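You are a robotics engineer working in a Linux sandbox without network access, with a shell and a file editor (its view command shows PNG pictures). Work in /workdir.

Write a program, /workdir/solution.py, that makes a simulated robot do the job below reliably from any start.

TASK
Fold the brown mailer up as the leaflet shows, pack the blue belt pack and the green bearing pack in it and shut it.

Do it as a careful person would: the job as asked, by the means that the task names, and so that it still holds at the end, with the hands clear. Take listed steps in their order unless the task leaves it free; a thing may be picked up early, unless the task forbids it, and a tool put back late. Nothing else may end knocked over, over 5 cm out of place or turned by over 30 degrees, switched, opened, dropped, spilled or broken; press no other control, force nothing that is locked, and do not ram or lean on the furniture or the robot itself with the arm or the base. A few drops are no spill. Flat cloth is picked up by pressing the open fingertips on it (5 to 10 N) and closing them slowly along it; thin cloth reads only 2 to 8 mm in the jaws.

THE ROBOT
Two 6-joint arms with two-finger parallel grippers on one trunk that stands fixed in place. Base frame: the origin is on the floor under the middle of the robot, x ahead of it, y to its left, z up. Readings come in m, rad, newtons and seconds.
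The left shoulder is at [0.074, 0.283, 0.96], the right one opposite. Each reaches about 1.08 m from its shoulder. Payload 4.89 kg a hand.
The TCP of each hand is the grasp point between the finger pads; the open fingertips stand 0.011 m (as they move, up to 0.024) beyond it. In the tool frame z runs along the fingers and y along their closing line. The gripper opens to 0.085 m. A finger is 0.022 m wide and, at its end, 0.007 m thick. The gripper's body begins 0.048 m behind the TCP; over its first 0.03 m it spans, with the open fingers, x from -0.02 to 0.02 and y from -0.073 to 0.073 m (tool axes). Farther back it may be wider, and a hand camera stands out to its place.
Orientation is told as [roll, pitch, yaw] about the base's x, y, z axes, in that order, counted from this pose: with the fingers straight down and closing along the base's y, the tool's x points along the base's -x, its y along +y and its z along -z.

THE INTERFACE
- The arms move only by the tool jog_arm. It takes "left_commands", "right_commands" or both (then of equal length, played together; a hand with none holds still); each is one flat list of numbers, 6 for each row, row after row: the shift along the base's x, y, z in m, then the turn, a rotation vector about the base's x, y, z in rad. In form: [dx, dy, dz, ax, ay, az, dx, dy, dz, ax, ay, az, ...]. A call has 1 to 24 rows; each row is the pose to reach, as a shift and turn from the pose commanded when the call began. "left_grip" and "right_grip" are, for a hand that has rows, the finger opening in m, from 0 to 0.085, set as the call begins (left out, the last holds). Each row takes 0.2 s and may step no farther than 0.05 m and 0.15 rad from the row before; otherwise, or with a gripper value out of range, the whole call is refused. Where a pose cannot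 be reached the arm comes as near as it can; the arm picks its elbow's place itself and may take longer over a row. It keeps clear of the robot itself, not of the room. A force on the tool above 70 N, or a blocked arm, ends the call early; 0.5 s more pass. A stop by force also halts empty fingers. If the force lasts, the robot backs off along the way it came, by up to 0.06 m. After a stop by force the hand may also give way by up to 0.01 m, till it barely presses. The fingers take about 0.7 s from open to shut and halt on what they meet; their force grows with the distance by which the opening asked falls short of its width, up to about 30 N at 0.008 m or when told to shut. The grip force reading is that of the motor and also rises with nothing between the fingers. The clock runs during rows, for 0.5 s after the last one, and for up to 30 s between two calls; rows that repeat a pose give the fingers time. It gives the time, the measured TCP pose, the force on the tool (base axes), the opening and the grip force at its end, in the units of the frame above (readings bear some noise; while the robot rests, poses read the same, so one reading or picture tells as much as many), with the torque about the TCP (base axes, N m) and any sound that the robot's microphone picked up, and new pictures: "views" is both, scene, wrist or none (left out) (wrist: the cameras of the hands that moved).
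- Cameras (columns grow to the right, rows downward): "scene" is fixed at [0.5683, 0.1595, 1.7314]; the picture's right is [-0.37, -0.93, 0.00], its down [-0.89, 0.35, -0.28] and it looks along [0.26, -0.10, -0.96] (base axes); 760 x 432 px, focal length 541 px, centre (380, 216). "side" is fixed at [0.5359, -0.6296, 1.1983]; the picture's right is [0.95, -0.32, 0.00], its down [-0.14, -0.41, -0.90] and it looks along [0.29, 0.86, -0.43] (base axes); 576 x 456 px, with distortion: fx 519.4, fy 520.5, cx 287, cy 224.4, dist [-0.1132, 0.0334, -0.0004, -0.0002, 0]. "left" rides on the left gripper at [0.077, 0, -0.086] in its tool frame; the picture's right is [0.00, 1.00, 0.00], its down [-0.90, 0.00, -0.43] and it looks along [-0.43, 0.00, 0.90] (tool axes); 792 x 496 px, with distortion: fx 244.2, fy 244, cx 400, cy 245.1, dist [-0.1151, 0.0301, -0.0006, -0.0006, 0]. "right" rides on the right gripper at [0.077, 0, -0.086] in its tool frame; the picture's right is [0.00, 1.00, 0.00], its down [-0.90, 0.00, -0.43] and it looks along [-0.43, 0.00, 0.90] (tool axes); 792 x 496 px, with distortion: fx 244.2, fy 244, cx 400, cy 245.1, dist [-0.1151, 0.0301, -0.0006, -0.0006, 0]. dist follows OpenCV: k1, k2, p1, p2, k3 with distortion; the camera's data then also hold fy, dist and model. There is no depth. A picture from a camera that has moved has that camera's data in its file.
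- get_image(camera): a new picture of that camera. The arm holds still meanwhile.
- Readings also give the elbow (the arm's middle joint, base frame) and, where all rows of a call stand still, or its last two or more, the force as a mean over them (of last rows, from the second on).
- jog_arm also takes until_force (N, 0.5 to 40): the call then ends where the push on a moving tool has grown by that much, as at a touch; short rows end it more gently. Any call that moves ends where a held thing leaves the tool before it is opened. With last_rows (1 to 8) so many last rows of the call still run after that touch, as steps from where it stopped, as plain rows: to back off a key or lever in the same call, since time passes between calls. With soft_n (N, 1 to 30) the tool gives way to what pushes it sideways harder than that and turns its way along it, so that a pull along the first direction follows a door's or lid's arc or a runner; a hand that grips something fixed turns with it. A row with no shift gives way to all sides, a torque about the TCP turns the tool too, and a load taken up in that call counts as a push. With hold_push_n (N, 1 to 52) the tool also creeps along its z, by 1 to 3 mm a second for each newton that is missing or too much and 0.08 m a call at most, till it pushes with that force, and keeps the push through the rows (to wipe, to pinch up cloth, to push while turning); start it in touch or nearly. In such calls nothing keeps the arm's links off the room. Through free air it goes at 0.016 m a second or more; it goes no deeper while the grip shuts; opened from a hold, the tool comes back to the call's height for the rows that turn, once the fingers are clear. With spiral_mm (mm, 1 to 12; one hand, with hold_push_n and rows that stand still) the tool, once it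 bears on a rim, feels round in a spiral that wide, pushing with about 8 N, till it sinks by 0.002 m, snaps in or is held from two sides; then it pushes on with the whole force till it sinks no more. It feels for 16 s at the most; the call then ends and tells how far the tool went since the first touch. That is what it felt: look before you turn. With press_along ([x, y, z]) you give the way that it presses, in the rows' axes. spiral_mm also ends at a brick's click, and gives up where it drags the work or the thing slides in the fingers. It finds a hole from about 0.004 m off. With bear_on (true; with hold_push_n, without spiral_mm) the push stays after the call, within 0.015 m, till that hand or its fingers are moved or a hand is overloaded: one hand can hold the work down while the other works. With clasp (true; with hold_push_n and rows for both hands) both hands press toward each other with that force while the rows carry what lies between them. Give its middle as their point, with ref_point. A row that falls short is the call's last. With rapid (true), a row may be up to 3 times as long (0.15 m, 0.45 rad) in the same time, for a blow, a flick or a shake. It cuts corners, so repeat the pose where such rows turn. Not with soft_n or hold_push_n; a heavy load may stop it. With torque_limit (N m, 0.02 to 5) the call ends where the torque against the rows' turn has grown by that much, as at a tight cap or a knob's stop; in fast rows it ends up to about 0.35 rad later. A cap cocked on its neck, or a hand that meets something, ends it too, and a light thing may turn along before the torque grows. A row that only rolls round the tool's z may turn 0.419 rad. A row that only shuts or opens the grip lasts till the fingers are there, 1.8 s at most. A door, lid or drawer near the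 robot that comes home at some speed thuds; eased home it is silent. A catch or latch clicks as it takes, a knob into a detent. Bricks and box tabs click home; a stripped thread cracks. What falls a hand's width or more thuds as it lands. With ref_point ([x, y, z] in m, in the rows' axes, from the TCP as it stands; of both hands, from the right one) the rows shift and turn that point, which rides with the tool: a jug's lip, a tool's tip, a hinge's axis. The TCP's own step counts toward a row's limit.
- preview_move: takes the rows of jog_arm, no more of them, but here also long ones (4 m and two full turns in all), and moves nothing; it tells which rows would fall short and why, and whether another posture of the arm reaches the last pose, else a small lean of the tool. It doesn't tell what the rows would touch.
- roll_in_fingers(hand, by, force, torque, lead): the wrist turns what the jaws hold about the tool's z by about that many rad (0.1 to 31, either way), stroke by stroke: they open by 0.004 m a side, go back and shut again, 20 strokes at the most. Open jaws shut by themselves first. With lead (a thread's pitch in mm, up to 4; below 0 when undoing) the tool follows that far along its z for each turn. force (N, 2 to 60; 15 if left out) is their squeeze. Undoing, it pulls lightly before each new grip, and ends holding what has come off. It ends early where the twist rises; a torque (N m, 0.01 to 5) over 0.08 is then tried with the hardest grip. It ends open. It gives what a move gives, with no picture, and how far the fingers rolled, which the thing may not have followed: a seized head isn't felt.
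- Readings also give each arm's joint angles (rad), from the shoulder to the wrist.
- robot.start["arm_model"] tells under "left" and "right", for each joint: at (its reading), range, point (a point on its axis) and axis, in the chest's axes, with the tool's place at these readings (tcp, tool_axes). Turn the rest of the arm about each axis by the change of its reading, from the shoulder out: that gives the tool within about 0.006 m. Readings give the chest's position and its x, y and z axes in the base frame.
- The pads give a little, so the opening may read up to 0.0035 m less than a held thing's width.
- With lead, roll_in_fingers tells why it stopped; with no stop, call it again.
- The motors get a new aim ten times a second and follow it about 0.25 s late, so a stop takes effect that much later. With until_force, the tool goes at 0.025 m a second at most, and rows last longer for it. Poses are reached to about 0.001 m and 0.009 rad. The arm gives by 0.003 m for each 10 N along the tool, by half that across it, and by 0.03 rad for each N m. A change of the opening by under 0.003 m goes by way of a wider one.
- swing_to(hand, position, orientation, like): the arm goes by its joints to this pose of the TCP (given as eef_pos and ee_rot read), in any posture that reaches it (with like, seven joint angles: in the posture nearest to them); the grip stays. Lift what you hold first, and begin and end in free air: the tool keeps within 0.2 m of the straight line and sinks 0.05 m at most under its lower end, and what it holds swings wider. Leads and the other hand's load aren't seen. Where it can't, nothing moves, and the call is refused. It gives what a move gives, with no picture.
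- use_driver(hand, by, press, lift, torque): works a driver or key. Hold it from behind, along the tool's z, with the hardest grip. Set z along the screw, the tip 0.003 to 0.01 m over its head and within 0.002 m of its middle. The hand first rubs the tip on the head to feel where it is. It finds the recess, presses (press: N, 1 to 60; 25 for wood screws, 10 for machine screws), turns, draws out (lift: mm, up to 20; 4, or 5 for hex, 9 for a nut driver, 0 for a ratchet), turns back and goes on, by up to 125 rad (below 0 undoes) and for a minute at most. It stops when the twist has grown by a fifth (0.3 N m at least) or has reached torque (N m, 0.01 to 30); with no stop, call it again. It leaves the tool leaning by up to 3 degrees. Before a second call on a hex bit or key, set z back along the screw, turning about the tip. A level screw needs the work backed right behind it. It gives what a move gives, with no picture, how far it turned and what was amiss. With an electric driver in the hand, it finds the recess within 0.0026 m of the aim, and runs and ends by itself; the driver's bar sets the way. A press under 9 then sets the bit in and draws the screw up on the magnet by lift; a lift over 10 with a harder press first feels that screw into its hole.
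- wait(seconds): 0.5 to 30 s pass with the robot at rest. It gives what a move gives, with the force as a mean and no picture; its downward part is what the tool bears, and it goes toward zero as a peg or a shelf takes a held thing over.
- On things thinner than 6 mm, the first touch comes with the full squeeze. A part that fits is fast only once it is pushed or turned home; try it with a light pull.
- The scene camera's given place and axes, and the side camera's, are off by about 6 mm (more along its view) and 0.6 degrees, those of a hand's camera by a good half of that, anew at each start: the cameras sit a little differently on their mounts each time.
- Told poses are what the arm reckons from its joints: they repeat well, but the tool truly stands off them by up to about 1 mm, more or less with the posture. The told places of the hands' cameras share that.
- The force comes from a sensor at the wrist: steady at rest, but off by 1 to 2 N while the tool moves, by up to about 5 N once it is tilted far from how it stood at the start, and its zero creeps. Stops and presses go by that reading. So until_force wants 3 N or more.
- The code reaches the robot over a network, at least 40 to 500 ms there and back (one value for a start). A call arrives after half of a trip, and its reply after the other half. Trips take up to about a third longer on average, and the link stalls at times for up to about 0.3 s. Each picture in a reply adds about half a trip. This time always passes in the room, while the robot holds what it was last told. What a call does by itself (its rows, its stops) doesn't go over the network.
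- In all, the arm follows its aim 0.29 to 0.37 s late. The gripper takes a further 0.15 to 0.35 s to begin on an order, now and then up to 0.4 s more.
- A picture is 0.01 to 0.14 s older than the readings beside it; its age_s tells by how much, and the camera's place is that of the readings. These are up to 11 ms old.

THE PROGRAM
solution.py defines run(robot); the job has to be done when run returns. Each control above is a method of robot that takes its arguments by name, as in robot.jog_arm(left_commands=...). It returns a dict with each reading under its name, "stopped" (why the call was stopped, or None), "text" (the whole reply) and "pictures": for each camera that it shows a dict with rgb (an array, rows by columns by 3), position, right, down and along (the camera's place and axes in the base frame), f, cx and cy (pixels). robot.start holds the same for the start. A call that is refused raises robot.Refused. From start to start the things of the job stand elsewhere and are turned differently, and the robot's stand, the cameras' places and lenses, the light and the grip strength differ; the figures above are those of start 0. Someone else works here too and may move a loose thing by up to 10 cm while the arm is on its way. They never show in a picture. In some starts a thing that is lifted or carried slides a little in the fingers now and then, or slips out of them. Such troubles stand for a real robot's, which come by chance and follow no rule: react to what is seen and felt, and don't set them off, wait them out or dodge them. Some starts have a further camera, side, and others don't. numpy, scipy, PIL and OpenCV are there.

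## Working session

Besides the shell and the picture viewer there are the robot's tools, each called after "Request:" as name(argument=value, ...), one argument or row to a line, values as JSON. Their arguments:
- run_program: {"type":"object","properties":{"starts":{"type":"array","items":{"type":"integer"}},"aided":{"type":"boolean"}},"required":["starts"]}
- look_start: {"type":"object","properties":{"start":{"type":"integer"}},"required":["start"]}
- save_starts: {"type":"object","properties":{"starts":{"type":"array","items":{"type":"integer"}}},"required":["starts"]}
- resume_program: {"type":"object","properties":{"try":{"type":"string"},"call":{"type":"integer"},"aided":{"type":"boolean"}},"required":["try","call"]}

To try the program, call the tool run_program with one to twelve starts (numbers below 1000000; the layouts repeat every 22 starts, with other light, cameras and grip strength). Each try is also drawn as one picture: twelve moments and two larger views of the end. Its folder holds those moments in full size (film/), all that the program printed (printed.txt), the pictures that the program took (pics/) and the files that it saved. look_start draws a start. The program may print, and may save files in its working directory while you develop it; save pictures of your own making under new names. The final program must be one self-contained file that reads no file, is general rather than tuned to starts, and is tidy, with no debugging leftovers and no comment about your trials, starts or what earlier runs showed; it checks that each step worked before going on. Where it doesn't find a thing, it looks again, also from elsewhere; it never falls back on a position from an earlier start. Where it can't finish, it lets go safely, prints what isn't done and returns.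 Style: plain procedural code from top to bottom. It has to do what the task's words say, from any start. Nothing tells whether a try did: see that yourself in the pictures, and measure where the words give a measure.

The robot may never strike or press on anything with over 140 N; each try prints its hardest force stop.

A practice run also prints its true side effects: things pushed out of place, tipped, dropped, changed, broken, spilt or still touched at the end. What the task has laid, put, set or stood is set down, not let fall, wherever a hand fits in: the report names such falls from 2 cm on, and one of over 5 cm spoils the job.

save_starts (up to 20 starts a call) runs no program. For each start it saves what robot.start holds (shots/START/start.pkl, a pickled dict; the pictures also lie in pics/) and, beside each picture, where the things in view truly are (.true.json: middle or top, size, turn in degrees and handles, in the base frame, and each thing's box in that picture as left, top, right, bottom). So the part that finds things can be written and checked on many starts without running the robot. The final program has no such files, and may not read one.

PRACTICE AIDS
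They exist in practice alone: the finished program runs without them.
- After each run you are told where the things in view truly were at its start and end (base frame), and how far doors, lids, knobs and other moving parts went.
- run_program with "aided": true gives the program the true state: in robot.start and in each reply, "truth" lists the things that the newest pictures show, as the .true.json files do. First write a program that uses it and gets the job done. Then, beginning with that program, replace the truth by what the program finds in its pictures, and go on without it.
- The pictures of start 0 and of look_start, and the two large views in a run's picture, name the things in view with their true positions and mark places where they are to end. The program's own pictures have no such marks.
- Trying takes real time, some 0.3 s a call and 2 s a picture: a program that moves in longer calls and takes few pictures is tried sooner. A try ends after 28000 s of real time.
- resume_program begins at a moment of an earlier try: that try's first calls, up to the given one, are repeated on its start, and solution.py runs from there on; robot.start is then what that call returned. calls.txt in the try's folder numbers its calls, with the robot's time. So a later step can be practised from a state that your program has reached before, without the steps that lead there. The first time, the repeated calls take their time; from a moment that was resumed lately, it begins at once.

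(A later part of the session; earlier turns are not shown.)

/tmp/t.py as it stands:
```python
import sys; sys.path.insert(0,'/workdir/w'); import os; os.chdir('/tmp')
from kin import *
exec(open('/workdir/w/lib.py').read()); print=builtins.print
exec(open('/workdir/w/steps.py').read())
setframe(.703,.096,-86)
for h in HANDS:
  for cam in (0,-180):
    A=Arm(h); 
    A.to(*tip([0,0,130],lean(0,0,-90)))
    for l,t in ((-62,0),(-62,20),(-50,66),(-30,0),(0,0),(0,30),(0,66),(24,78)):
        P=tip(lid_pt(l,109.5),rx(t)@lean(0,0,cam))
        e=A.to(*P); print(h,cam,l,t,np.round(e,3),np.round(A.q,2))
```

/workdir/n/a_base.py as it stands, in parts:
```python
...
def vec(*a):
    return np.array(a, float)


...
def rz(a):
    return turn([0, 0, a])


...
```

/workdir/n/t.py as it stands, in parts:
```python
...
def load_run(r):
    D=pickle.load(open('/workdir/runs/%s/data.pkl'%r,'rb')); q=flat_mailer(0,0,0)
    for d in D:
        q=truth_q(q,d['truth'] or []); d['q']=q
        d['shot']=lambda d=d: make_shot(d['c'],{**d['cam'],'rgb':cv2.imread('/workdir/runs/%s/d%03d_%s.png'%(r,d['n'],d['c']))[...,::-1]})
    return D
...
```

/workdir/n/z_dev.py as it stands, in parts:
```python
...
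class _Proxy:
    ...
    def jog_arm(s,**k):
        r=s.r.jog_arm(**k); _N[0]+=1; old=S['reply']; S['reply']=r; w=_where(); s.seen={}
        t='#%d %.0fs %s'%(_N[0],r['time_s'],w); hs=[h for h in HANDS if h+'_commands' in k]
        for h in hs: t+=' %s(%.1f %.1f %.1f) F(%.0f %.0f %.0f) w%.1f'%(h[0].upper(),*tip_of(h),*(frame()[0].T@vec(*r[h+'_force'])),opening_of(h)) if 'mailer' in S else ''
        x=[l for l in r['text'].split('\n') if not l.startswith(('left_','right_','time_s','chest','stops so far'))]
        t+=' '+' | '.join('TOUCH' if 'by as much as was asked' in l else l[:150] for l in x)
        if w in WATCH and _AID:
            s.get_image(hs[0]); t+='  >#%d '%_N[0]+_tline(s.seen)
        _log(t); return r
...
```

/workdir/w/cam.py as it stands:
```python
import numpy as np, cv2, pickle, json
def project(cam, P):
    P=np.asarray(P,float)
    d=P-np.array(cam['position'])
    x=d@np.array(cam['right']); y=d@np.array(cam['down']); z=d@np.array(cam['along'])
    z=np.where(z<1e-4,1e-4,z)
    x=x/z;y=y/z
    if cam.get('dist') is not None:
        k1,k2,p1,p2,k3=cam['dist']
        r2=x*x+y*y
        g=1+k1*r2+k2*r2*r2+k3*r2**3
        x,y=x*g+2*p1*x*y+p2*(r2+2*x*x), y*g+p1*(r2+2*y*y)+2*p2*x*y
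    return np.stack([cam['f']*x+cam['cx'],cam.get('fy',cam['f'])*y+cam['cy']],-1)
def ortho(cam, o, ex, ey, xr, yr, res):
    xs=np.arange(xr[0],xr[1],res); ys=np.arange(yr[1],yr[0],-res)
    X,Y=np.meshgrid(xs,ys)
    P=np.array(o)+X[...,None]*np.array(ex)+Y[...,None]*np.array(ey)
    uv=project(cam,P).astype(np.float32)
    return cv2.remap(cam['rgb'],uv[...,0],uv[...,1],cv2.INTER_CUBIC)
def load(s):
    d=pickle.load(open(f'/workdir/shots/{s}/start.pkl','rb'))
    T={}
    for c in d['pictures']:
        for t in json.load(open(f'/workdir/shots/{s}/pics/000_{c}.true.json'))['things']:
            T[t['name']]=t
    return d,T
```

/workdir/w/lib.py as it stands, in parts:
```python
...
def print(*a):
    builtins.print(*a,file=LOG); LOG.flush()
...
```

```bash
cd /workdir && sed -i "s/'chest','stops so far'))/'chest','stops so far','left joints','right joints'))/" n/z_dev.py && cat > lg <<'E'
#!/bin/bash
# lg run_start [from-regex] [lines] [grep]
d=/workdir/runs/$1; [ -z "$1" ] && d=$(ls -dt /workdir/runs/* | head -1); echo $d; sed -E "s/(left|right) joints allow a turn about the tool's z of: \[[^]]*\]( \| )?//g; s/; the commanded pose is now the measured one//; s/ (lt|rt)=9[1-3]//g; s/ (li|ri)=8[6-8]//g" $d/log.txt | cut -c1-210 | sed -n "/${2:-.}/,\$p" | grep -E "${4:-.}" | head -${3:-200}; cut -c1-200 $d/printed.txt | tail -1
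E
for s in 0 3 11; do ./lg 041_start$s '== prepare_sides' 400 'hold_ears'; done; ./lg 041_start3 '== roll_left' 56; cat w/mos.py
```

```text
/workdir/runs/041_start0
#80 187s hold_ears R(93.6 8.2 30.2) F(0 -1 0) w25.9   >#81 off(-1.0 0.7 0.2 t0) front=78 back=70 lw=48 rbe=76 rw=9
#82 189s hold_ears R(91.7 9.4 30.2) F(-0 -1 0) w3.2   >#83 off(-2.6 -1.1 1.2 t0) front=78 back=69 lw=48 rw=9
#84 191s hold_ears R(90.1 8.4 9.5) F(-1 -4 19) w3.2   >#85 off(-1.5 5.0 0.7 t0) front=90 back=91 lw=48 rw=9
#86 193s hold_ears R(91.0 7.5 9.6) F(-1 -1 3) w3.2   >#87 off(-0.3 4.0 1.2 t0) front=90 back=91 lw=48 rw=9
The mailer is folded, packed and shut.
/workdir/runs/041_start3
#80 174s hold_ears R(93.8 8.2 30.0) F(0 -1 -1) w26.0   >#81 off(0.7 1.7 -0.1 t0) front=78 back=72 lw=48 rbe=79 rw=44
#82 176s hold_ears R(91.6 9.1 29.6) F(1 -0 -0) w3.2   >#83 off(-1.6 0.1 0.9 t0) front=77 back=72 lw=48 rw=44
#84 179s hold_ears R(90.3 8.6 10.1) F(-2 -3 19) w3.2   >#85 off(-1.1 6.1 -0.2 t0) front=90 back=92 lw=48 rw=44
#86 181s hold_ears R(91.4 7.2 10.3) F(-1 1 3) w3.2   >#87 off(0.3 3.6 0.7 t0) front=90 back=92 lw=48 rw=44
The mailer is folded, packed and shut.
/workdir/runs/041_start11
#80 206s hold_ears R(92.0 8.2 30.4) F(-0 -1 -2) w26.1   >#81 off(1.1 -0.9 0.1 t0) front=80 back=72 lw=48 rw=47
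#82 209s hold_ears R(90.7 8.4 30.3) F(0 -0 -2) w3.2   >#83 off(-0.4 -1.6 0.6 t0) front=80 back=72 lw=48 rw=47
#84 212s hold_ears R(89.7 8.0 10.6) F(1 -5 16) w2.9   >#85 off(-0.6 4.1 0.1 t0) front=92 back=92 lw=48 rw=47
#86 215s hold_ears R(90.4 7.7 10.7) F(-1 1 1) w3.2   >#87 off(0.1 3.5 0.3 t0) front=92 back=92 lw=48 rw=47
The mailer is folded, packed and shut.
/workdir/runs/041_start3
== roll_left call 90 edge 34.1 2.7
#91 194s wrap_side L(-221.3 -4.7 37.4) F(0 -1 -0) w58.8 
#92 198s wrap_side L(-81.6 -4.2 46.8) F(-1 0 3) w59.2 
#93 199s wrap_side L(-75.2 -4.6 44.0) F(-4 -1 6) w59.2 
#94 201s wrap_side L(-73.8 -4.6 44.4) F(-2 -2 9) w56.4 
#95 202s wrap_side L(-76.5 -4.8 36.7) F(1 0 3) w55.6 
#96 204s wrap_side L(-74.9 -4.7 34.6) F(3 -1 2) w46.0 
#97 205s wrap_side L(-75.8 -4.6 27.1) F(1 0 2) w45.6 
#98 207s wrap_side L(-75.4 -4.8 25.9) F(1 0 2) w42.8 
#99 208s wrap_side L(-78.9 -4.8 17.1) F(1 0 2) w42.8 
#100 209s wrap_side L(-78.3 -5.0 15.7) F(2 -0 1) w35.6 
#101 210s wrap_side L(-84.3 -4.9 13.4) F(2 0 0) w35.6 
#102 212s wrap_side L(-83.7 -4.8 12.5) F(1 0 -0) w23.2 
#103 214s wrap_side L(-89.7 -4.2 14.6) F(-2 0 -2) w9.2 
#104 216s latch_side L(-89.5 -4.8 14.4) F(2 1 -1) w13.2   >#105 off(-0.0 1.3 -0.0 t0) front=90 back=92 lt=69 li=108
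#106 218s latch_side L(-89.2 32.8 34.2) F(4 -1 1) w13.2   >#107 off(-0.3 4.6 -1.9 t0) front=90 lt=65 li=110 lw=48
#108 220s latch_side L(-89.2 33.3 22.7) F(3 1 2) w13.2 TOUCH  >#109 off(-0.1 3.1 -1.0 t0) front=90 back=92 lt=70 li=107
#110 223s latch_side L(-89.6 33.1 23.2) F(1 0 1) w9.6   >#111 off(0.3 3.3 -0.6 t0) front=90 back=91 lt=69 li=111
#112 225s pres/latch_side L(-89.4 33.1 22.4) F(0 -0 25) w9.6   >#113 off(0.3 3.1 -0.8 t0) front=90 back=91 lt=70 li=110
#114 227s latch_side R(90.4 3.6 11.8) F(-0 -1 -0) w24.0   >#115 off(0.3 3.1 -0.8 t0) front=90 back=92 lt=70 li=110 rbe=79
#116 230s pres/latch_side L(-89.5 32.4 18.6) F(-0 -2 44) w10.0 heard: click, click  >#117 off(0.5 3.0 -1.0 t1) front=88 back=90 lt=94 rbe=79
#118 233s pres/latch_side L(-89.5 32.7 19.2) F(2 -3 9) w10.0   >#119 off(0.5 3.0 -1.0 t1) front=88 back=90 lt=94 rbe=79
#120 237s free_ears R(199.9 0.4 137.0) F(1 -0 0) w24.0 
   LOOK #121 roll_left ok=1 a=0.77 (647 100 -88.0) off(0.7 1.1 -0.1 t1) front=88 back=90 lid=-56 lw=48 rw=44(47)
== roll_right call 121 edge 37.2 2.1
#122 240s lift_side R(187.9 -48.0 -23.4) F(1 -5 -0) w0.0 
#123 243s lift_side R(118.4 -39.6 95.4) F(1 -1 -0) w0.0 
#124 248s lift_side R(220.1 -19.6 137.1) F(-0 -0 0) w0.0 
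   LOOK #125 roll_right ok=1 a=0.78 (648 99 -88.0) off(0.9 0.9 -0.1 t1) front=88 back=88 lid=-56 lw=48 ro=37
#126 251s wrap_side R(221.0 -3.2 39.0) F(2 -0 0) w59.2 
#127 255s wrap_side R(81.9 -3.4 48.0) F(2 0 2) w59.2 
#128 256s wrap_side R(74.2 -4.3 43.4) F(2 0 2) w59.2 
#129 258s wrap_side R(74.2 -3.9 42.8) F(2 -1 1) w56.4 
#130 259s wrap_side R(76.1 -4.1 38.7) F(1 1 2) w55.6 
#131 262s wrap_side R(75.3 -3.6 36.6) F(3 -2 3) w46.8 
#132 263s wrap_side R(75.5 -3.8 27.0) F(-0 0 3) w45.6 
#133 264s wrap_side R(75.9 -3.7 26.8) F(3 -1 2) w42.8 
#134 265s wrap_side R(76.4 -3.1 20.2) F(-2 -1 1) w42.0 stopped in row 1 (right hand): the held thing left the tool
#135 266s wrap_side R(79.0 -4.1 16.9) F(-1 2 3) w42.0 
#136 268s wrap_side R(78.7 -4.2 15.3) F(1 1 1) w35.6 
#137 269s wrap_side R(84.3 -3.8 13.9) F(-1 0 2) w35.2 
#138 271s wrap_side R(83.5 -4.0 13.4) F(-3 -0 2) w26.0 
#139 273s wrap_side R(91.7 -3.0 16.2) F(4 0 5) w9.6 
#140 275s latch_side R(91.7 -3.4 16.3) F(0 0 -0) w13.2   >#141 off(1.1 0.7 0.1 t1) front=88 back=88 lt=94 rt=80 ri=99
#142 277s latch_side R(90.3 34.5 33.9) F(1 -0 0) w13.2 heard: click, click  >#143 off(1.2 1.0 0.4 t1) back=88 lt=94 rt=80 ri=99 rw=44
#144 280s latch_side R(90.4 34.1 21.5) F(-0 0 0) w13.2 TOUCH  >#145 off(1.1 0.7 0.2 t1) back=88 lt=94 rt=85 ri=94 rw=44
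#146 282s latch_side R(90.9 34.1 21.8) F(3 -1 -0) w9.6   >#147 off(0.7 1.0 0.5 t1) back=88 lt=94 rt=85 ri=95 rw=44
#148 284s pres/latch_side R(90.4 34.9 20.3) F(5 1 25) w9.6   >#149 off(0.5 1.0 0.5 t0) back=88 lt=94 rt=88 ri=93 rw=44
#150 287s pres/latch_side R(90.2 34.7 18.8) F(5 1 47) w9.6   >#151 off(0.2 0.8 0.7 t0) back=88 lt=94 rt=94 rw=44
#152 290s pres/latch_side R(90.7 34.0 19.5) F(2 0 9) w9.6   >#153 off(0.2 1.0 0.4 t1) back=88 lt=94 rt=94 rw=44
#154 292s ease/release_roll R(90.4 27.2 30.8) F(0 -0 0) w34.4 
#155 296s release_roll R(199.5 -0.0 136.8) F(0 -0 -0) w34.4 
#156 298s slide_onto_table L(-93.3 58.1 20.3) F(2 1 5) w9.6   >#157 off(-2.9 30.6 0.1 t1) front=88 back=88 lid=-55 lt=94 lw=48
#158 300s ease/release_roll L(-90.3 21.5 34.5) F(2 1 -0) w34.0 
#159 303s release_roll L(-199.9 0.3 136.3) F(-0 -0 0) w34.0 
   LOOK #161 roll_right ok=1 a=0.80 (674 105 -87.4) off(0.5 -0.0 -0.1 t0) lw=48 rw=44(49)
The mailer is folded, packed and shut.
import sys,cv2,numpy as np,glob
d=sorted(glob.glob('/workdir/runs/*'))[-1]
a=sys.argv[1:]
if a and a[0][:1]=='@': d=glob.glob('/workdir/runs/'+a[0][1:]+'*')[0]; a=a[1:]
ims=[]
for n in a:
    f=sorted(glob.glob(d+'/'+n+'.png')+glob.glob(n if n[0]=='/' else '/none'))
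    for g in f:
        i=cv2.imread(g); i=cv2.resize(i,(660,414)) if len(a)>1 or len(f)>1 else i
        cv2.putText(i,g.split('/')[-1],(5,18),0,0.55,(0,0,255),2); ims.append(i)
while len(ims)%2 and len(ims)>1: ims.append(ims[0]*0)
cv2.imwrite('/tmp/m.png',ims[0] if len(ims)==1 else np.vstack([np.hstack(ims[i:i+2]) for i in range(0,len(ims),2)]))
```

```bash
cd /workdir && python3 - <<'E'
import cv2,numpy as np
ims=[]
for s in(8,3):
  for n in('081','083','085'):
    i=cv2.imread('runs/041_start%d/d%s_right.png'%(s,n)); h,w=i.shape[:2]
    i=cv2.resize(i[h//2-90:h//2+170,w//2-170:w//2+170],(510,390),interpolation=cv2.INTER_CUBIC); cv2.putText(i,'%d %s'%(s,n),(5,18),0,.6,(0,0,255),2); ims.append(i)
cv2.imwrite('/tmp/m.png',np.vstack([np.hstack(ims[:3]),np.hstack(ims[3:])]))
E
```

```text
(no output)
```

View /tmp/m.png

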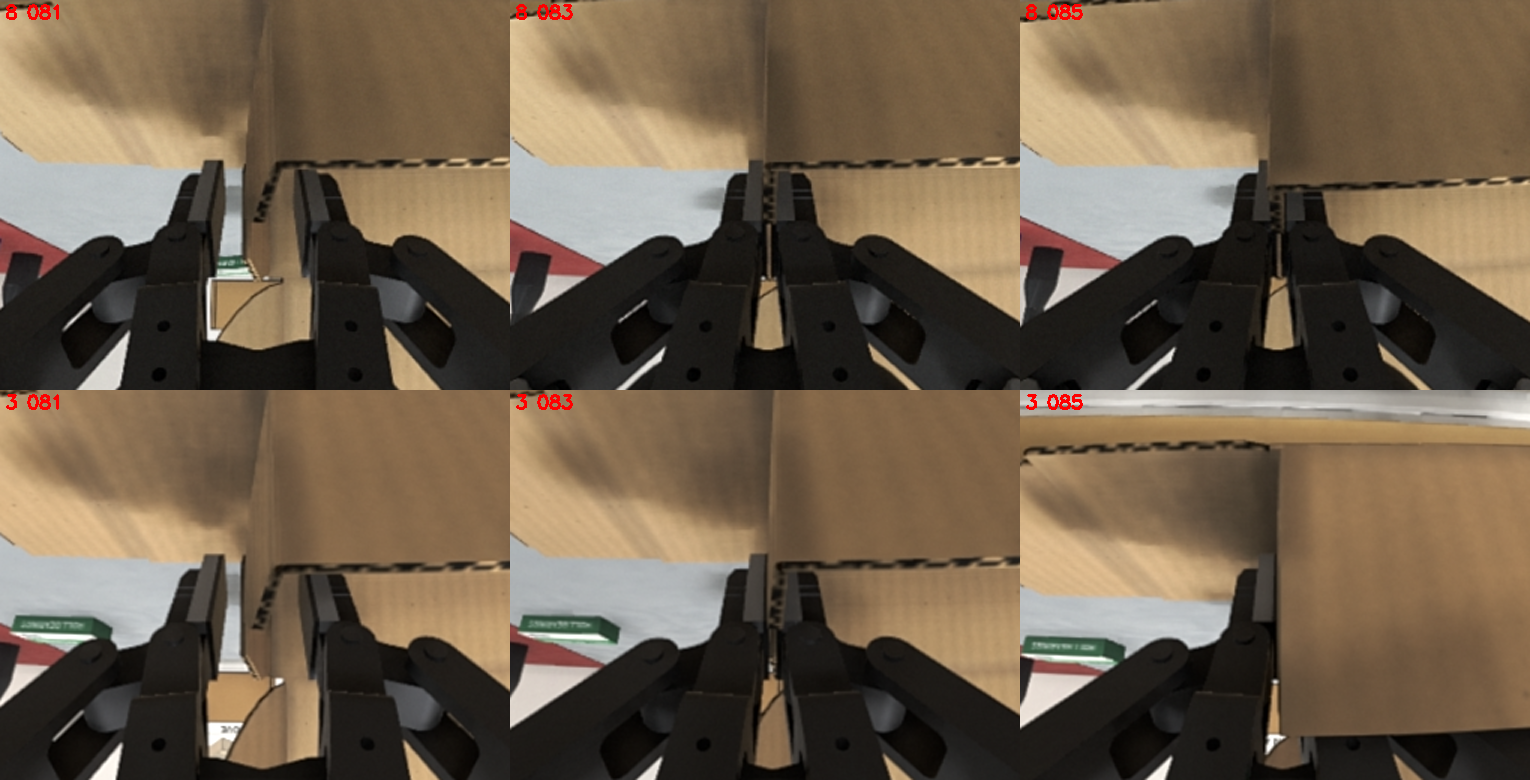

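```bash
cd /workdir && ls runs/041_start8 | grep -v '^d0' | head; sed -n 80,86p runs/041_start8/calls.txt | cut -c1-300; grep -h "w3\.\|w2\.[0-9]" runs/0[23]*/log.txt | grep -i "ear" | cut -c1-170 | head -40
```

```text
calls.txt
d101_scene.png
d102_left.png
d103_right.png
data.pkl
film
film.png
log.txt
pics
printed.txt
80 173.3 s jog_arm
81 173.4 s get_image
82 175.1 s jog_arm
83 175.2 s get_image
84 177.4 s jog_arm
85 177.6 s get_image
86 180.1 s jog_arm
```

```bash
cd /workdir && ls runs | tr '\n' ' '; for r in 033_start1 033_start3 033_start11 034_start11 037_start3 037_start11 037_start1; do echo $r; grep -i -E "ear_|hold_ear|ears" runs/$r/log.txt 2>/dev/null | cut -c1-200 | head -8; done; head -c 1200 runs/037_start3/log.txt
```

```text
003_start3 004_start3 005_start3 006_start3 007_start3 008_start13 009_start7 010_start7 011_start7 012_start7 013_start7 014_start7 015_start7 016_start7 017_start7 018_start7 019_start7 020_start7 021_start7 022_start7 023_start7 024_start7 025_start7 026_start7 027_start7 028_start7 029_start7 030_start7 031_start7 032_start7 033_start1 033_start11 033_start3 034_start1 034_start11 034_start3 035_start11 036_start11 037_start1 037_start11 037_start3 038_start3 039_start3 040_start3 041_start0 041_start11 041_start3 041_start8 033_start1
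033_start3
033_start11
034_start11
037_start3
037_start11
037_start1
table #3 L[-153.3 72.0 -0.3] F[-0.3 0.1 0.6]
table #4 R[153.2 72.0 -0.4] F[0.5 0.1 1.2]
pulled #5 L[-148.6 67.2 -0.0] F[-0.8 0.3 0.2] R[148.4 67.1 -0.0] F[0.6 0.2 0.5]
   A  #8 [0, -2, 2] -90.0 0 fw=180
   A seesaw #11 [0, -2, 11] -90.0 20 
under #12 L[-72.1 174.7 14.0] F[-1.2 -1.6 -1.4] R[0.1 -93.5 -15.5] F[0.1 -0.8 0.6] w59.6
hold #16 L[-72.1 174.5 13.8] F[-1.3 -2.2 -4.2] R[-10.1 0.4 11.2] F[3.7 0.8 24.6] w60.8
   A held #17 [1, -2, 1] -91.0 0 bw=14 LW=36 l=4
arc #18 L[-71.9 -12.3 99.0] F[-1.3 0.0 -0.9] R[-10.4 0.3 11.2] F[3.5 1.7 27.3] w61.2
arc #19 L[-72.4 -27.0 86.4] F[0.9 20.9 27.3] R[-10.6 -1.4 11.0] F[0.6 -0.5 26.9] w61.6
   A  #20 [0, -3, 1] -90.0 0 bw=143 lbe=-17 LW=27 l=-11 rbe=-17
   A rest #25 [0, -4, 1] -90.0 0 bw=71 lbe=-3 LW=18
hold #28 L[-32.0 16.6 2.1] F[-1.4 -6.8 25.1] w41.2 R[150.4 -141.3 109.4] F[1.4 -1.2 -0.2] w65.6
arc #30 L[-32.1 17.9 2.3] F[-0.8 -5.8 24.3] w41.2 R[62.0 -32.4 37.3] F[-0.9 -3.2 3.0]
   A  #31 [0, 2, 1] -89.0 0 bw=71 fw=125 lbe=-3 LW=18 rbe=-3
arc #32 L[-32.0 18.0 2.3] F[-1.1 -4.9 23.8] w41.2 R[62.1 -22.3 28.6] F[2.5 -9.4 14.5]
   A  #33 [0, 2, 1] -89.0 0 bw=71 fw=142 lbe=-3 lfe=-15 LW=18 rbe=-3 rfe=-15
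arc #34 L[-31.9 18.2 2.3] F[-2.1 -2.9 25
```

```bash
cd /workdir && for r in 022_start7 023_start7 026_start7 033_start1 033_start3 033_start11 034_start1 037_start3 037_start11 037_start1; do echo $r; grep -E -A1 "^(drag|pinch|eased|ear)" runs/$r/log.txt 2>/dev/null | grep -v '^--' | cut -c1-170 | head -8; done; grep -n "def ear_pinch" -A32 w/steps.py | head -60
```

```text
022_start7
pinch #5 R[92.3 -16.7 36.4] F[-1.6 -0.7 2.0] w3.1
turned #6 R[92.2 -6.8 19.2] F[0.1 -0.8 1.2] w2.7
pinch #13 R[92.3 29.7 35.8] F[0.1 -1.0 0.8] w2.7
turned #14 R[91.8 19.0 25.1] F[-0.3 -0.4 5.8] w2.7
pinch #22 R[91.7 9.1 28.5] F[0.6 -1.1 1.8] w2.7
   A  #23 [1, 1, 2] -85.0 0 bw=80 fw=80 lbe=90 lfe=90 liw=48 LW=36 low=89 lwt=53 rbe=90 rfe=90 RW=48
drag #24 R[91.2 8.9 28.0] F[1.2 -3.1 12.2] w3.1
   A  #25 [1, 1, 1] -85.0 0 bw=80 fw=80 lbe=90 lfe=89 liw=48 LW=36 low=89 lwt=53 rbe=91 rfe=91 RW=48
023_start7
drag #3 R[89.0 7.4 12.6] F[4.2 -9.1 30.2] w3.1
   A  #4 [0, 0, 1] -85.0 0 bw=92 fw=91 lfe=89 liw=46 LW=-3 low=88 lwt=56 rbe=91 rfe=91 RW=48
026_start7
pinch #4 R[91.1 9.1 29.4] F[-0.3 -0.7 2.1] w3.1
   A  #5 [-2, 0, 2] -85.0 0 bw=74 fw=78 lfe=83 rbe=86 rfe=86 RW=48
drag #6 R[90.6 8.6 12.9] F[-0.7 -4.5 14.9] w3.1
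   A  #7 [-1, 4, 2] -85.0 0 bw=91 fw=89 lfe=83 rbe=89 rfe=89 RW=48
033_start1
ear #39 R[59.3 -36.8 26.0] F[2.5 -0.3 -1.8]
   A  #40 [0, 0, 1] -90.0 0 bw=66 fw=73 lfe=-11 rfe=157
ear #44 R[59.3 50.3 29.1] F[2.6 -1.7 -0.7]
   A  #45 [-2, 4, 1] -87.0 0 bw=65 fw=72 lfe=-11 rbe=154 rfe=81 RW=76
ear #56 L[-60.2 -43.8 30.9] F[-1.2 0.8 0.8]
   A  #57 [-1, 0, 1] -87.0 0 bw=62 fw=69 lfe=162 rbe=79 rfe=81 RW=50
ear #61 L[-60.1 48.8 32.6] F[-0.6 -0.3 1.6]
   A  #62 [-1, 0, 1] -87.0 0 bw=57 fw=68 lbe=154 lfe=84 LW=52 rbe=79 rfe=81
033_start3
033_start11
ear #39 R[61.0 -35.5 24.7] F[1.8 1.4 0.3]
   A  #40 [0, 0, 1] -90.0 0 bw=68 fw=76 lfe=-13 rfe=157
ear #44 R[60.1 48.7 28.8] F[2.9 0.8 -0.6]
   A  #45 [-2, 3, 1] -88.0 0 bw=67 fw=76 lfe=-13 rbe=153 rfe=85 RW=74
ear #56 L[-59.1 -41.6 30.6] F[-1.5 1.2 0.4]
   A  #57 [0, 0, 1] -88.0 0 bw=66 fw=72 lfe=162 rbe=83 rfe=85 RW=45
ear #61 L[-59.2 46.6 32.5] F[-3.4 -0.8 -0.3]
   A  #62 [0, 0, 1] -88.0 0 bw=65 fw=72 lbe=158 lfe=90 LW=82 rbe=83 rfe=85
034_start1
ear #39 R[59.2 -37.4 26.4] F[0.8 -0.4 -2.5]
   A  #40 [0, 0, 1] -89.0 0 bw=70 fw=72 lbe=-2 lfe=-10 rbe=-2 rfe=157
ear #44 R[60.3 47.0 28.7] F[3.3 -1.1 -0.4]
   A  #45 [-1, 2, 1] -88.0 0 bw=68 fw=71 lbe=-2 lfe=-10 rbe=155 rfe=81 RW=77
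ear #56 L[-60.5 -43.4 31.3] F[-0.9 0.4 0.7]
   A  #57 [0, 0, 1] -88.0 0 bw=66 fw=69 lbe=-2 lfe=160 rbe=80 rfe=81 RW=48
ear #61 L[-59.9 46.3 32.3] F[-1.4 -0.4 1.7]
   A  #62 [0, 0, 1] -88.0 0 bw=66 fw=68 lbe=159 lfe=83 LW=81 rbe=80 rfe=81
037_start3
ear #39 R[59.3 -36.2 26.5] F[1.2 1.1 0.8]
   A  #40 [0, 0, 1] -89.0 0 bw=71 fw=73 lbe=-3 lfe=-9 rbe=-3 rfe=156
ear #44 R[59.3 47.3 28.7] F[2.2 -0.0 1.0]
   A  #45 [-1, 2, 1] -88.0 0 bw=68 fw=73 lbe=-3 lfe=-9 rbe=158 rfe=82 RW=80
ear #56 L[-59.2 -43.4 30.9] F[-0.8 0.3 -0.4]
   A  #57 [0, 1, 1] -88.0 0 bw=67 fw=68 lbe=-3 lfe=160 rbe=83 rfe=82 RW=51
ear #61 L[-58.8 45.9 32.1] F[-1.2 -0.6 0.1]
   A  #62 [0, 1, 1] -88.0 0 bw=66 fw=68 lbe=159 lfe=85 LW=83 rbe=83 rfe=82 RW=51
037_start11
ear #39 R[60.2 -35.5 25.9] F[1.4 1.7 -0.5]
   A  #40 [0, 0, 1] -89.0 0 bw=74 fw=76 lbe=-3 lfe=-12 LW=18 rbe=-3 rfe=156
ear #44 R[60.8 44.6 28.4] F[2.4 0.2 0.4]
   A  #45 [0, 1, 1] -88.0 0 bw=69 fw=75 lbe=-3 lfe=-12 rbe=157 rfe=85 RW=78
ear #56 L[-60.0 -41.9 30.6] F[-1.4 0.8 0.2]
   A  #57 [0, 0, 1] -88.0 0 bw=70 fw=72 lbe=-3 lfe=162 rbe=85 rfe=85 RW=47
ear #61 L[-59.7 44.5 31.8] F[-3.3 -0.9 -0.6]
   A  #62 [0, 0, 1] -88.0 0 bw=68 fw=72 lbe=158 lfe=88 LW=81 rbe=85 rfe=85 RW=47
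037_start1
ear #39 R[59.9 -36.1 26.4] F[1.6 -0.1 -2.2]
   A  #40 [0, 0, 1] -90.0 0 bw=70 fw=73 lbe=-2 lfe=-12 rbe=-2 rfe=156
ear #44 R[59.8 47.5 28.2] F[3.1 -1.0 -0.4]
   A  #45 [-2, 3, 1] -87.0 0 bw=68 fw=72 lbe=-2 lfe=-12 rbe=154 rfe=81 RW=76
ear #56 L[-60.5 -43.1 30.4] F[-0.5 0.7 1.3]
   A  #57 [0, 0, 1] -87.0 0 bw=66 fw=70 lbe=-2 lfe=160 rbe=79 rfe=81 RW=47
ear #61 L[-60.2 46.2 32.1] F[-1.4 -0.3 2.2]
   A  #62 [0, 0, 1] -87.0 0 bw=66 fw=69 lbe=159 lfe=83 LW=81 rbe=79 rfe=81
```

```bash
cd /workdir && grep -n "^def " w/steps.py | tr '\n' ' '; for r in 033_start1 033_start3 033_start11 034_start1 034_start11 036_start11 037_start3 037_start11 037_start1; do echo $r; grep -E -A1 "^(drag|pinch|eased|dragged|far|hold_far|full|part)" runs/$r/log.txt 2>/dev/null | grep -v '^--' | cut -c1-130 | head -8; done; sed -n '/^ear #61/,+22p' runs/037_start3/log.txt | cut -c1-150
```

```text
1:def hinge(k): return S['T']['brown mailer '+k]['now'] 2:def pull(goal): 17:def hold_base(h): 20:def free_base(h): 23:def front_wall(): 33:def ear_point(s,e,b,f,h=24,r=36,t=10): 36:def ears(h,top=160): 46:def lift_side(h): 54:def shift_tip(P,d): return P[0]+S['M']@V(*d)/1000,P[1] 55:def right_walls(h): 63:def vee(a,r): 66:def wrap_R(h,t): 68:def wrap_side(h): 77:def squeeze(h,As): 85:def guard(n=18): 89:def ear_free(h): 92:def ear_hold(h): 107:def lid_back(h,top=90): 113:def roll_side(h): 125:def hold_roll(h): 128:def free_roll(h): 131:def pack_pose(name): 133:def put(h,name,w,turn,at,zt): 143:def push_blue(h): 147:def lid_pt(l,s,n=0,x=0): 150:def crease_flap(h): 164:def crease_wings(l,t=68): 173:def wings_off(l,t=68): 181:def press_roll(h,y=-15): 184:def shut(h,w=70): 196:def back_wall(): 214:def slide_back(d): 217:def both_look(tag=''): 219:def home(h,w=None): 221:def job(goal): 227:def job2():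 033_start1
pinch #85 R[90.2 8.6 30.2] F[-0.5 1.1 4.1] w2.9
   A  #86 [-3, -2, 1] -85.0 0 bw=65 fw=79 lfe=84 rbe=86 rfe=86 RW=50
drag #87 R[88.9 6.3 26.6] F[3.3 -13.0 40.3] w2.9
   A  #88 [-3, -2, 2] -85.0 0 bw=70 fw=80 lfe=84 rbe=87 rfe=88 RW=50
033_start3
033_start11
pinch #85 R[90.8 8.8 29.7] F[-0.2 -0.1 -2.1] w3.2
   A  #86 [-1, -1, 1] -86.0 0 bw=68 fw=83 lfe=90 rbe=88 rfe=88 RW=45
drag #87 R[89.4 8.3 17.1] F[-0.2 -4.9 16.7] w3.2
   A  #88 [-1, 4, 2] -87.0 0 bw=82 fw=90 lfe=90 rbe=89 rfe=89 RW=45
034_start1
pinch #85 R[91.5 8.1 30.0] F[-0.8 -0.1 3.0] w3.1
   A  #86 [-2, -2, 1] -86.0 0 bw=70 fw=79 lfe=83 rbe=86 rfe=86 RW=48
drag #87 R[89.5 5.8 12.2] F[0.3 -9.0 32.6] w3.1
   A  #88 [-2, -1, 2] -86.0 0 bw=88 fw=92 lfe=88 rbe=88 rfe=88 RW=48
034_start11
pinch #85 R[91.5 8.8 29.8] F[-0.6 0.3 -1.8] w3.2
   A  #86 [0, 0, 2] -88.0 0 bw=76 fw=82 lfe=89 rbe=88 rfe=88 RW=49
drag #87 R[89.7 8.1 14.2] F[2.8 -7.6 29.8] w2.9
   A  #88 [-1, 4, 1] -89.0 0 bw=92 fw=92 lfe=89 rbe=90 rfe=90 RW=49
036_start11
drag #3 R[90.2 8.2 13.5] F[3.4 -7.3 31.0] w3.2
ease #4 R[91.1 9.0 15.2] F[-0.2 -1.1 -2.0] w2.9
037_start3
pinch #85 R[91.0 8.8 29.4] F[0.3 -0.9 0.1] w3.2
drag #86 R[89.5 8.6 10.2] F[-0.7 -2.0 26.7] w3.2
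   A  #87 [-1, 5, 2] -88.0 0 bw=92 fw=92 lfe=88 rbe=90 rfe=90 RW=51
drag #93 R[90.4 6.3 20.8] F[1.1 -2.7 17.3] w3.2
drag #94 R[90.5 5.8 14.0] F[1.3 -5.2 16.7] w3.2
ease #95 R[90.9 5.9 14.5] F[0.0 -1.8 2.9] w3.2
037_start11
pinch #85 R[91.3 8.8 30.2] F[-0.3 -0.3 -1.8] w3.2
drag #86 R[90.3 9.1 12.7] F[1.8 -3.4 27.7] w3.2
   A  #87 [0, 6, 2] -88.0 0 bw=92 fw=92 lfe=88 rbe=90 rfe=90 RW=47
drag #93 R[90.0 6.0 21.0] F[-0.3 -3.9 15.5] w3.2
drag #94 R[89.9 5.5 13.2] F[-0.2 -3.6 12.6] w3.2
ease #95 R[90.0 5.7 13.9] F[-0.7 -1.5 1.7] w3.2
pinch #200 L[0.0 59.5 163.7] F[0.2 -0.8 -0.1] w3.2
   A  #201 [-3, -3, 1] -85.0 0 bw=91 fw=91 LW=44 lwt=86 l=-5 rbe=90 rfe=90 riw=88 RW=42 row=90 rwt=91 tf=3
037_start1
pinch #85 R[91.1 8.7 30.0] F[-0.7 1.2 3.2] w3.1
drag #86 R[88.3 7.6 13.0] F[0.8 -7.8 34.1] w3.1
   A  #87 [-2, 1, 2] -86.0 0 bw=87 fw=92 lfe=88 rbe=89 rfe=90 RW=47
drag #93 R[89.4 5.4 20.9] F[1.0 -3.4 20.0] w3.1
drag #94 R[89.5 5.0 15.0] F[1.0 -6.8 20.1] w3.1
ease #95 R[89.8 5.9 15.2] F[-0.9 -0.3 6.3] w3.1
ear #61 L[-58.8 45.9 32.1] F[-1.2 -0.6 0.1]
   A  #62 [0, 1, 1] -88.0 0 bw=66 fw=68 lbe=159 lfe=85 LW=83 rbe=83 rfe=82 RW=51
   A rest #64 [0, 1, 1] -88.0 0 bw=65 fw=68 lbe=84 lfe=85 LW=46 rbe=83 rfe=82 RW=51
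lift #66 L[-117.8 -40.1 93.7] F[1.3 0.5 0.4]
   A  #67 [0, 1, 1] -88.0 0 bw=65 fw=68 lbe=85 lfe=85 liw=4 low=81 lwt=5 rbe=83 rfe=82
   A rest #69 [0, 1, 1] -88.0 0 bw=65 fw=68 lbe=84 lfe=85 low=38 rbe=83 rfe=82 RW=51
right #71 L[-76.3 69.3 43.6] F[-2.1 8.0 0.4]
   A  #72 [0, 0, 1] -87.0 0 bw=86 fw=68 lbe=84 LW=46 low=38 l=-12 rbe=83 rfe=82 RW=51
   A rest #74 [0, 0, 1] -87.0 0 bw=72 fw=68 lbe=84 lfe=85 LW=46 rbe=83 rfe=82 RW=51
right #76 L[-75.8 -67.0 42.4] F[1.4 -5.0 0.9]
   A  #77 [0, 1, 1] -87.0 0 bw=71 fw=92 lbe=84 lfe=88 low=37 rbe=83 rfe=82 RW=51
   A rest #79 [0, 1, 1] -87.0 0 bw=71 fw=80 lbe=84 lfe=85 rbe=83 rfe=82 RW=51
   A  #83 [0, 1, 1] -87.0 0 bw=71 fw=80 lbe=84 lfe=85 LW=46 low=37 rbe=83 rfe=82 RW=51
pinch #85 R[91.0 8.8 29.4] F[0.3 -0.9 0.1] w3.2
drag #86 R[89.5 8.6 10.2] F[-0.7 -2.0 26.7] w3.2
   A  #87 [-1, 5, 2] -88.0 0 bw=92 fw=92 lfe=88 rbe=90 rfe=90 RW=51
   A rest #90 [0, 5, 1] -87.0 0 bw=72 fw=80 lfe=85 rbe=83 rfe=83 RW=51
   A  #91 [0, 5, 1] -87.0 0 bw=72 fw=80 lfe=85 rbe=83 rfe=83 RW=51
drag #93 R[90.4 6.3 20.8] F[1.1 -2.7 17.3] w3.2
drag #94 R[90.5 5.8 14.0] F[1.3 -5.2 16.7] w3.2
ease #95 R[90.9 5.9 14.5] F[0.0 -1.8 2.9] w3.2
   A  #96 [-1, 0, 2] -86.0 1 bw=79 fw=87 lfe=85 rbe=88 rfe=88 RW=51
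lid #98 L[-30.2 137.3 51.9] F[1.8 0.1 3.0]
```

```bash
cd /workdir
./lg 041_start11 '== pack_both' 300 'LOOK|==|PACK|GRIP|wings|shut_lid|TOUCH|left the' | cut -c1-170;  ./lg 041_start11 . 300 'latch' | cut -c1-150
```

```text
/workdir/runs/041_start11
== pack_both call 162 edge 64.9 2.0
   PACK blue 2 0.20 (-229 200) -80 true (-255 176 8) 12
   GRIP ['left', 0, 0, 0, 0, 45, 0, True]
   PACK blue 1 0.32 (-256 177) 13 true (-255 176 8) 12
   PACK blue 2 0.32 (-254 177) 13 true (-255 176 8) 12
   GRIP ['left', -180, 0, 0, 0, 45, 0, True]
   PACK blue 1 0.29 (-254 177) 13 true (-255 176 8) 12
#177 398s carry L(-0.0 0.8 6.4) F(-0 0 1) w44.1 TOUCH
   LOOK #181 stow ok=1 a=0.91 (677 160 -87.7) off(0.1 -1.9 -0.4 t0) lw=48 rw=47(51)
   PACK blue 2 0.40 (-2 0) 1 true (-2 -1 11) -0
   LOOK #189 stow ok=1 a=0.93 (677 161 -87.7) off(0.3 -1.9 -0.4 t0) lw=48 rw=47(50)
   PACK blue 2 0.38 (-3 32) 1 true (-2 30 11) -0
   PACK green 2 0.34 (262 232) -29 true (263 230 8) -29
   GRIP ['right', 0, 0, 0, 23.5, 40, 0, False]
   PACK green 1 0.41 (262 230) -29 true (263 230 8) -29
   PACK green 2 0.41 (222 177) -26 true (222 177 8) -25
   GRIP ['right', -90, 0, 0, 0, 75, 0, True]
   PACK green 1 0.46 (220 177) -26 true (222 177 8) -25
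#210 463s carry R(0.1 -19.0 6.4) F(0 0 -0) w74.8 TOUCH
   LOOK #214 stow ok=1 a=0.93 (677 162 -88.0) off(1.2 -2.2 -0.2 t0) lw=48 rw=47
   PACK green 2 0.46 (1 -17) 1 true (1 -19 11) -0
== crease_lid call 216 edge 65.7 2.1
#218 478s bear/hold_box R(98.5 -29.2 58.8) F(1 1 0) w0.0 TOUCH
#228 498s ease/crease_wings R(98.8 -30.2 64.2) F(2 0 -1) w0.0 
#229 502s crease_wings R(150.2 -39.9 135.8) F(1 -1 -3) w0.0   >#230 off(-6.6 -0.7 -0.3 t0) back=91 lw=48 rw=37
#231 504s crease_wings R(144.6 38.6 123.3) F(1 -1 -3) w0.0   >#232 off(-6.4 -0.6 0.2 t0) back=91 lw=48 rw=37
#233 509s crease_wings R(49.7 36.2 123.6) F(2 -2 -3) w0.0   >#234 off(-6.7 0.5 -0.4 t0) front=88 back=91 lw=48 rw=154
#235 512s crease_wings R(47.3 48.1 123.6) F(1 -6 -3) w0.0   >#236 off(-6.1 2.4 0.4 t0) front=88 back=91 lw=48 rw=172
#237 515s crease_wings R(55.8 -22.6 123.8) F(1 -0 -3) w0.0   >#238 off(-6.4 1.8 0.0 t0) front=88 back=91 lw=48 rw=95
#239 518s crease_wings R(-145.5 37.4 123.5) F(0 -1 -3) w0.0   >#240 off(-6.2 1.4 0.0 t0) back=91 lw=48 rw=95
#241 523s crease_wings R(-50.5 35.7 124.2) F(-1 -2 -3) w0.0   >#242 off(-6.3 1.4 0.0 t0) front=88 back=91 lw=160 rw=95
#243 526s crease_wings R(-49.2 47.5 124.0) F(1 -6 -3) w0.0   >#244 off(-7.2 3.8 -1.0 t0) front=88 back=91 lw=172 rw=95
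#245 529s crease_wings R(-56.5 -22.2 124.2) F(1 -1 -3) w0.0   >#246 off(-6.3 1.8 -0.2 t0) front=88 back=91 lw=97 rw=95
#247 534s crease_wings R(199.4 0.1 135.0) F(0 0 0) w0.0   >#248 off(-6.4 1.9 -0.0 t0) back=91 lw=96 rw=95
#250 541s bear/hold_box R(98.4 -29.1 55.4) F(2 1 1) w0.0 TOUCH
   LOOK #271 crease_lid ok=1 a=0.91 (681 170 -87.8) off(1.2 -2.0 -0.4 t0) lw=96(90)
== shut call 271 edge 69.6 2.4
#273 586s bear/hold_box R(98.3 -14.8 58.8) F(2 1 1) w0.0 TOUCH
#275 594s shut_lid L(-20.4 41.4 153.2) F(-1 1 0) w85.3   >#276 off(1.1 -1.8 -0.4 t0) front=88 back=88 flap=64 lw=96 rw=95
#277 598s shut_lid L(-20.1 -51.7 111.6) F(-0 2 1) w78.3   >#278 off(1.0 -1.8 0.0 t0) front=88 lid=55 flap=64 lw=96 rw=95
#279 601s shut_lid L(-20.0 -52.1 108.9) F(-1 2 1) w70.8   >#280 off(1.0 -1.8 0.0 t0) front=88 lid=56 flap=64 lw=96 rw=95
#281 605s shut_lid L(-20.2 -6.9 80.2) F(0 -3 2) w71.3   >#282 off(1.0 -1.8 0.0 t0) front=88 lid=57 flap=115 lw=96 rw=95
#283 610s shut_lid L(-19.8 -36.8 66.4) F(-1 3 4) w71.3   >#284 off(0.0 -4.8 1.9 t0) front=88 lid=82 flap=96 lw=96 rw=95
#285 612s shut_lid L(-19.9 -34.7 56.9) F(-2 2 10) w71.9   >#286 off(0.0 -4.8 1.9 t0) front=88 lid=91 flap=88 lw=96 rw=95
#287 618s shut_lid L(-199.9 0.5 144.3) F(-1 1 1) w70.5   >#288 off(0.1 -5.0 2.0 t0) front=88 back=91 lid=91 flap=88 rw=95
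   LOOK #292 shut ok=1 a=0.94 (678 170 -85.7) off(-0.2 -2.3 -0.0 t0) lw=96(90)
The mailer is folded, packed and shut.
/workdir/runs/041_start11
#104 257s latch_side L(-90.8 -4.1 15.4) F(-1 0 -1) w13.3   >#105 off(0.0 -1.3 -0.4 t0) front=91 back=91 lt=72 li=107
#106 260s latch_side L(-90.1 34.7 33.9) F(-3 -0 -4) w13.3   >#107 off(-0.2 -1.3 -0.3 t0) front=91 back=91 lt=72 li=107 lw=48
#108 263s latch_side L(-90.0 34.7 21.0) F(-3 1 -1) w13.3 heard: click, click | TOUCH  >#109 off(-0.2 -1.7 -0.3 t0) front=91 back=91 lt=81 li=98 lw=48
#110 266s latch_side L(-90.0 34.6 21.0) F(-4 -0 -3) w9.6   >#111 off(0.2 -1.7 -0.4 t0) front=91 back=91 lt=82 li=99 lw=48
#112 269s pres/latch_side L(-89.9 34.7 20.1) F(-4 -0 25) w9.6   >#113 off(0.2 -1.7 -0.4 t0) front=91 back=91 lt=86 li=94 lw=48
#114 272s latch_side R(89.7 1.5 11.8) F(-0 -1 -3) w24.1   >#115 off(0.2 -1.7 -0.4 t0) front=91 back=91 lt=88 li=92
#116 276s pres/latch_side L(-90.0 33.0 17.2) F(-4 -0 40) w9.6   >#117 off(0.2 -1.7 -0.5 t1) front=91 back=91 lt=94
#118 280s pres/latch_side L(-89.6 32.9 18.6) F(-4 -3 8) w9.6   >#119 off(0.2 -1.7 -0.5 t2) front=91 back=91 lt=94
#141 332s latch_side R(91.6 -3.6 16.4) F(-0 0 -1) w13.3   >#142 off(1.3 -1.5 -0.0 t2) front=90 back=90 lt=94 rt=80 ri=100
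#143 336s latch_side R(90.3 34.7 34.1) F(-0 -1 -2) w13.3 heard: click, click  >#144 off(1.3 -1.3 0.2 t2) back=90 lt=94 rt=80 ri=99 rw=47
#145 338s latch_side R(89.7 35.1 22.1) F(-0 -1 -1) w13.3 TOUCH  >#146 off(1.3 -1.3 0.2 t2) back=90 lt=94 rt=83 ri=96 rw=47
#147 342s latch_side R(91.1 35.5 22.0) F(3 0 -2) w9.6   >#148 off(1.0 -1.1 0.1 t2) back=90 lt=94 rt=84 ri=97 rw=47
#149 345s pres/latch_side R(91.0 35.7 20.5) F(4 1 24) w9.6   >#150 off(1.0 -1.3 0.1 t1) back=90 lt=94 rt=86 ri=95 rw=47
#151 348s pres/latch_side R(90.6 35.9 18.3) F(5 2 45) w9.6   >#152 off(0.6 -1.6 0.5 t0) back=90 lt=94 rt=94 rw=47
#153 352s pres/latch_side R(90.7 35.0 20.2) F(4 -1 9) w9.6   >#154 off(0.5 -2.1 0.2 t2) back=90 lt=94 rt=94 rw=47
The mailer is folded, packed and shut.
```

```bash
cd /workdir && ./lg 041_start11 '== pack_both' 62 | sed -n '26,62p' | cut -c1-170; cd n && python3 - <<'E'
exec(open('t.py').read())
D=load_run('041_start11')
for d in D:
    if d['n']>205:
        T={t['name']:t for t in d['truth']}; q=d['q']
        o=[np.round((1000*vec(*T[k]['centre'][:2])-[q['x'],q['y']])@rz(q['yaw'])[:2,:2]).tolist() if k in T else None for k in('blue belt pack','green bearing pack')]
        print(d['n'],d['where'],o,end=' | ')
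E
```

```text
   LOOK #189 stow ok=1 a=0.93 (677 161 -87.7) off(0.3 -1.9 -0.4 t0) lw=48 rw=47(50)
   PACK blue 2 0.38 (-3 32) 1 true (-2 30 11) -0
   PACK green 2 0.34 (262 232) -29 true (263 230 8) -29
   GRIP ['right', 0, 0, 0, 23.5, 40, 0, False]
#194 429s pick_up R(282.5 220.8 124.4) F(0 0 -1) w85.3 
   PACK green 1 0.41 (262 230) -29 true (263 230 8) -29
#196 432s pick_up R(282.2 218.8 35.4) F(1 0 -0) w62.3 
#197 434s pick_up R(282.2 219.0 9.8) F(1 1 4) w62.3 
#198 436s pick_up R(282.7 218.5 1.4) F(0 0 -0) w0.0 
#199 440s pick_up R(282.4 220.7 117.3) F(0 0 -0) w62.9 
#200 443s pick_up R(200.3 0.4 140.0) F(1 0 -0) w62.3 
   PACK green 2 0.41 (222 177) -26 true (222 177 8) -25
   GRIP ['right', -90, 0, 0, 0, 75, 0, True]
#203 447s pick_up R(221.8 177.8 116.6) F(0 0 -0) w85.3 
   PACK green 1 0.46 (220 177) -26 true (222 177 8) -25
#205 450s pick_up R(220.2 177.7 34.8) F(0 0 -0) w85.3 
#206 453s pick_up R(220.4 177.7 6.5) F(0 0 -0) w85.3 
#207 455s pick_up R(220.5 177.8 3.1) F(1 0 -0) w74.8 
#208 460s carry R(-0.1 -19.0 77.8) F(1 0 -1) w74.8 
#209 461s carry R(-0.0 -19.1 17.6) F(1 0 -0) w74.8 
#210 463s carry R(0.1 -19.0 6.4) F(0 0 -0) w74.8 TOUCH
#211 466s carry R(0.1 -19.1 9.7) F(0 1 -1) w83.5 
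#212 469s carry R(200.7 0.4 147.6) F(1 0 -1) w83.5 
   LOOK #214 stow ok=1 a=0.93 (677 162 -88.0) off(1.2 -2.2 -0.2 t0) lw=48 rw=47
   PACK green 2 0.46 (1 -17) 1 true (1 -19 11) -0
== crease_lid call 216 edge 65.7 2.1
#217 477s hold_box R(98.5 -29.8 65.9) F(1 1 -0) w0.0 
#218 478s bear/hold_box R(98.5 -29.2 58.8) F(1 1 0) w0.0 TOUCH
#219 481s pres/hold_box R(97.8 -29.1 58.4) F(2 -3 18) w0.0 
#220 486s take_lid L(0.9 185.0 121.8) F(-2 0 -1) w60.0   >#221 off(1.0 -2.4 -0.2 t0) front=88 back=85 lid=-56 lw=48 rw=47
#222 489s take_lid L(0.5 28.3 177.5) F(-2 3 -0) w60.3   >#223 off(-1.6 -7.7 3.2 t0) front=88 back=91 lid=-6 flap=4 lw=48 rw=38
#224 492s take_lid L(0.4 56.2 158.1) F(-1 1 2) w24.4   >#225 off(-1.9 -8.1 3.6 t0) front=88 back=91 lid=-8 lw=48 rw=38
#226 495s take_lid L(1.3 55.9 157.5) F(2 -0 -1) w4.3   >#227 off(-1.6 -7.4 3.1 t0) front=88 back=91 lid=-6 flap=4 lw=48 rw=37
#228 498s ease/crease_wings R(98.8 -30.2 64.2) F(2 0 -1) w0.0 
#229 502s crease_wings R(150.2 -39.9 135.8) F(1 -1 -3) w0.0   >#230 off(-6.6 -0.7 -0.3 t0) back=91 lw=48 rw=37
#231 504s crease_wings R(144.6 38.6 123.3) F(1 -1 -3) w0.0   >#232 off(-6.4 -0.6 0.2 t0) back=91 lw=48 rw=37
#233 509s crease_wings R(49.7 36.2 123.6) F(2 -2 -3) w0.0   >#234 off(-6.7 0.5 -0.4 t0) front=88 back=91 lw=48 rw=154
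213 look [[-3.0, 32.0], [-0.0, -17.0]] | 214 look [[-3.0, 32.0], [-0.0, -17.0]] | 215 seek_pack [[-3.0, 32.0], [-0.0, -17.0]] | 216 seek_pack [[-3.0, 32.0], [-0.0, -17.0]] | 221 take_lid [[-2.0, 32.0], [0.0, -17.0]] | 223 take_lid [[-2.0, 32.0], [0.0, -17.0]] | 225 take_lid [[-2.0, 32.0], [1.0, -17.0]] | 227 take_lid [[-2.0, 32.0], [0.0, -18.0]] | 230 crease_wings [[-2.0, 32.0], [1.0, -18.0]] | 232 crease_wings [[-2.0, 32.0], [0.0, -17.0]] | 234 crease_wings [[-2.0, 32.0], [-0.0, -18.0]] | 236 crease_wings [[-2.0, 32.0], [-0.0, -19.0]] | 238 crease_wings [[-2.0, 32.0], [0.0, -20.0]] | 240 crease_wings [[-2.0, 32.0], [0.0, -20.0]] | 242 crease_wings [[-2.0, 32.0], [0.0, -22.0]] | 244 crease_wings [[-2.0, 32.0], [1.0, -23.0]] | 246 crease_wings [[-2.0, 32.0], [0.0, -24.0]] | 248 crease_wings [[-2.0, 32.0], [0.0, -26.0]] | 253 crease_flap [[-2.0, 32.0], [0.0, -27.0]] | 255 crease_flap [[-2.0, 33.0], [0.0, -27.0]] | 257 crease_flap [[-2.0, 32.0], [0.0, -28.0]] | 259 crease_flap [[-2.0, 32.0], [-0.0, -28.0]] | 261 crease_flap [[-2.0, 32.0], [0.0, -27.0]] | 263 crease_flap [[-2.0, 32.0], [0.0, -28.0]] | 265 crease_flap [[-2.0, 32.0], [0.0, -28.0]] | 267 crease_flap [[-2.0, 32.0], [0.0, -28.0]] | 270 look [[-2.0, 32.0], [0.0, -28.0]] | 271 look [[-2.0, 32.0], [0.0, -28.0]] | 276 shut_lid [[-2.0, 32.0], [0.0, -28.0]] | 278 shut_lid [[-2.0, 32.0], [0.0, -28.0]] | 280 shut_lid [[-2.0, 32.0], [0.0, -28.0]] | 282 shut_lid [[-2.0, 32.0], [0.0, -27.0]] | 284 shut_lid [[-2.0, 32.0], [-0.0, -28.0]] | 286 shut_lid [[-2.0, 32.0], [-0.0, -28.0]] | 288 shut_lid [[-2.0, 32.0], [-0.0, -28.0]] | 291 look [[-2.0, 32.0], [-0.0, -28.0]] | 292 look [[-2.0, 32.0], [-0.0, -28.0]] | 
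```

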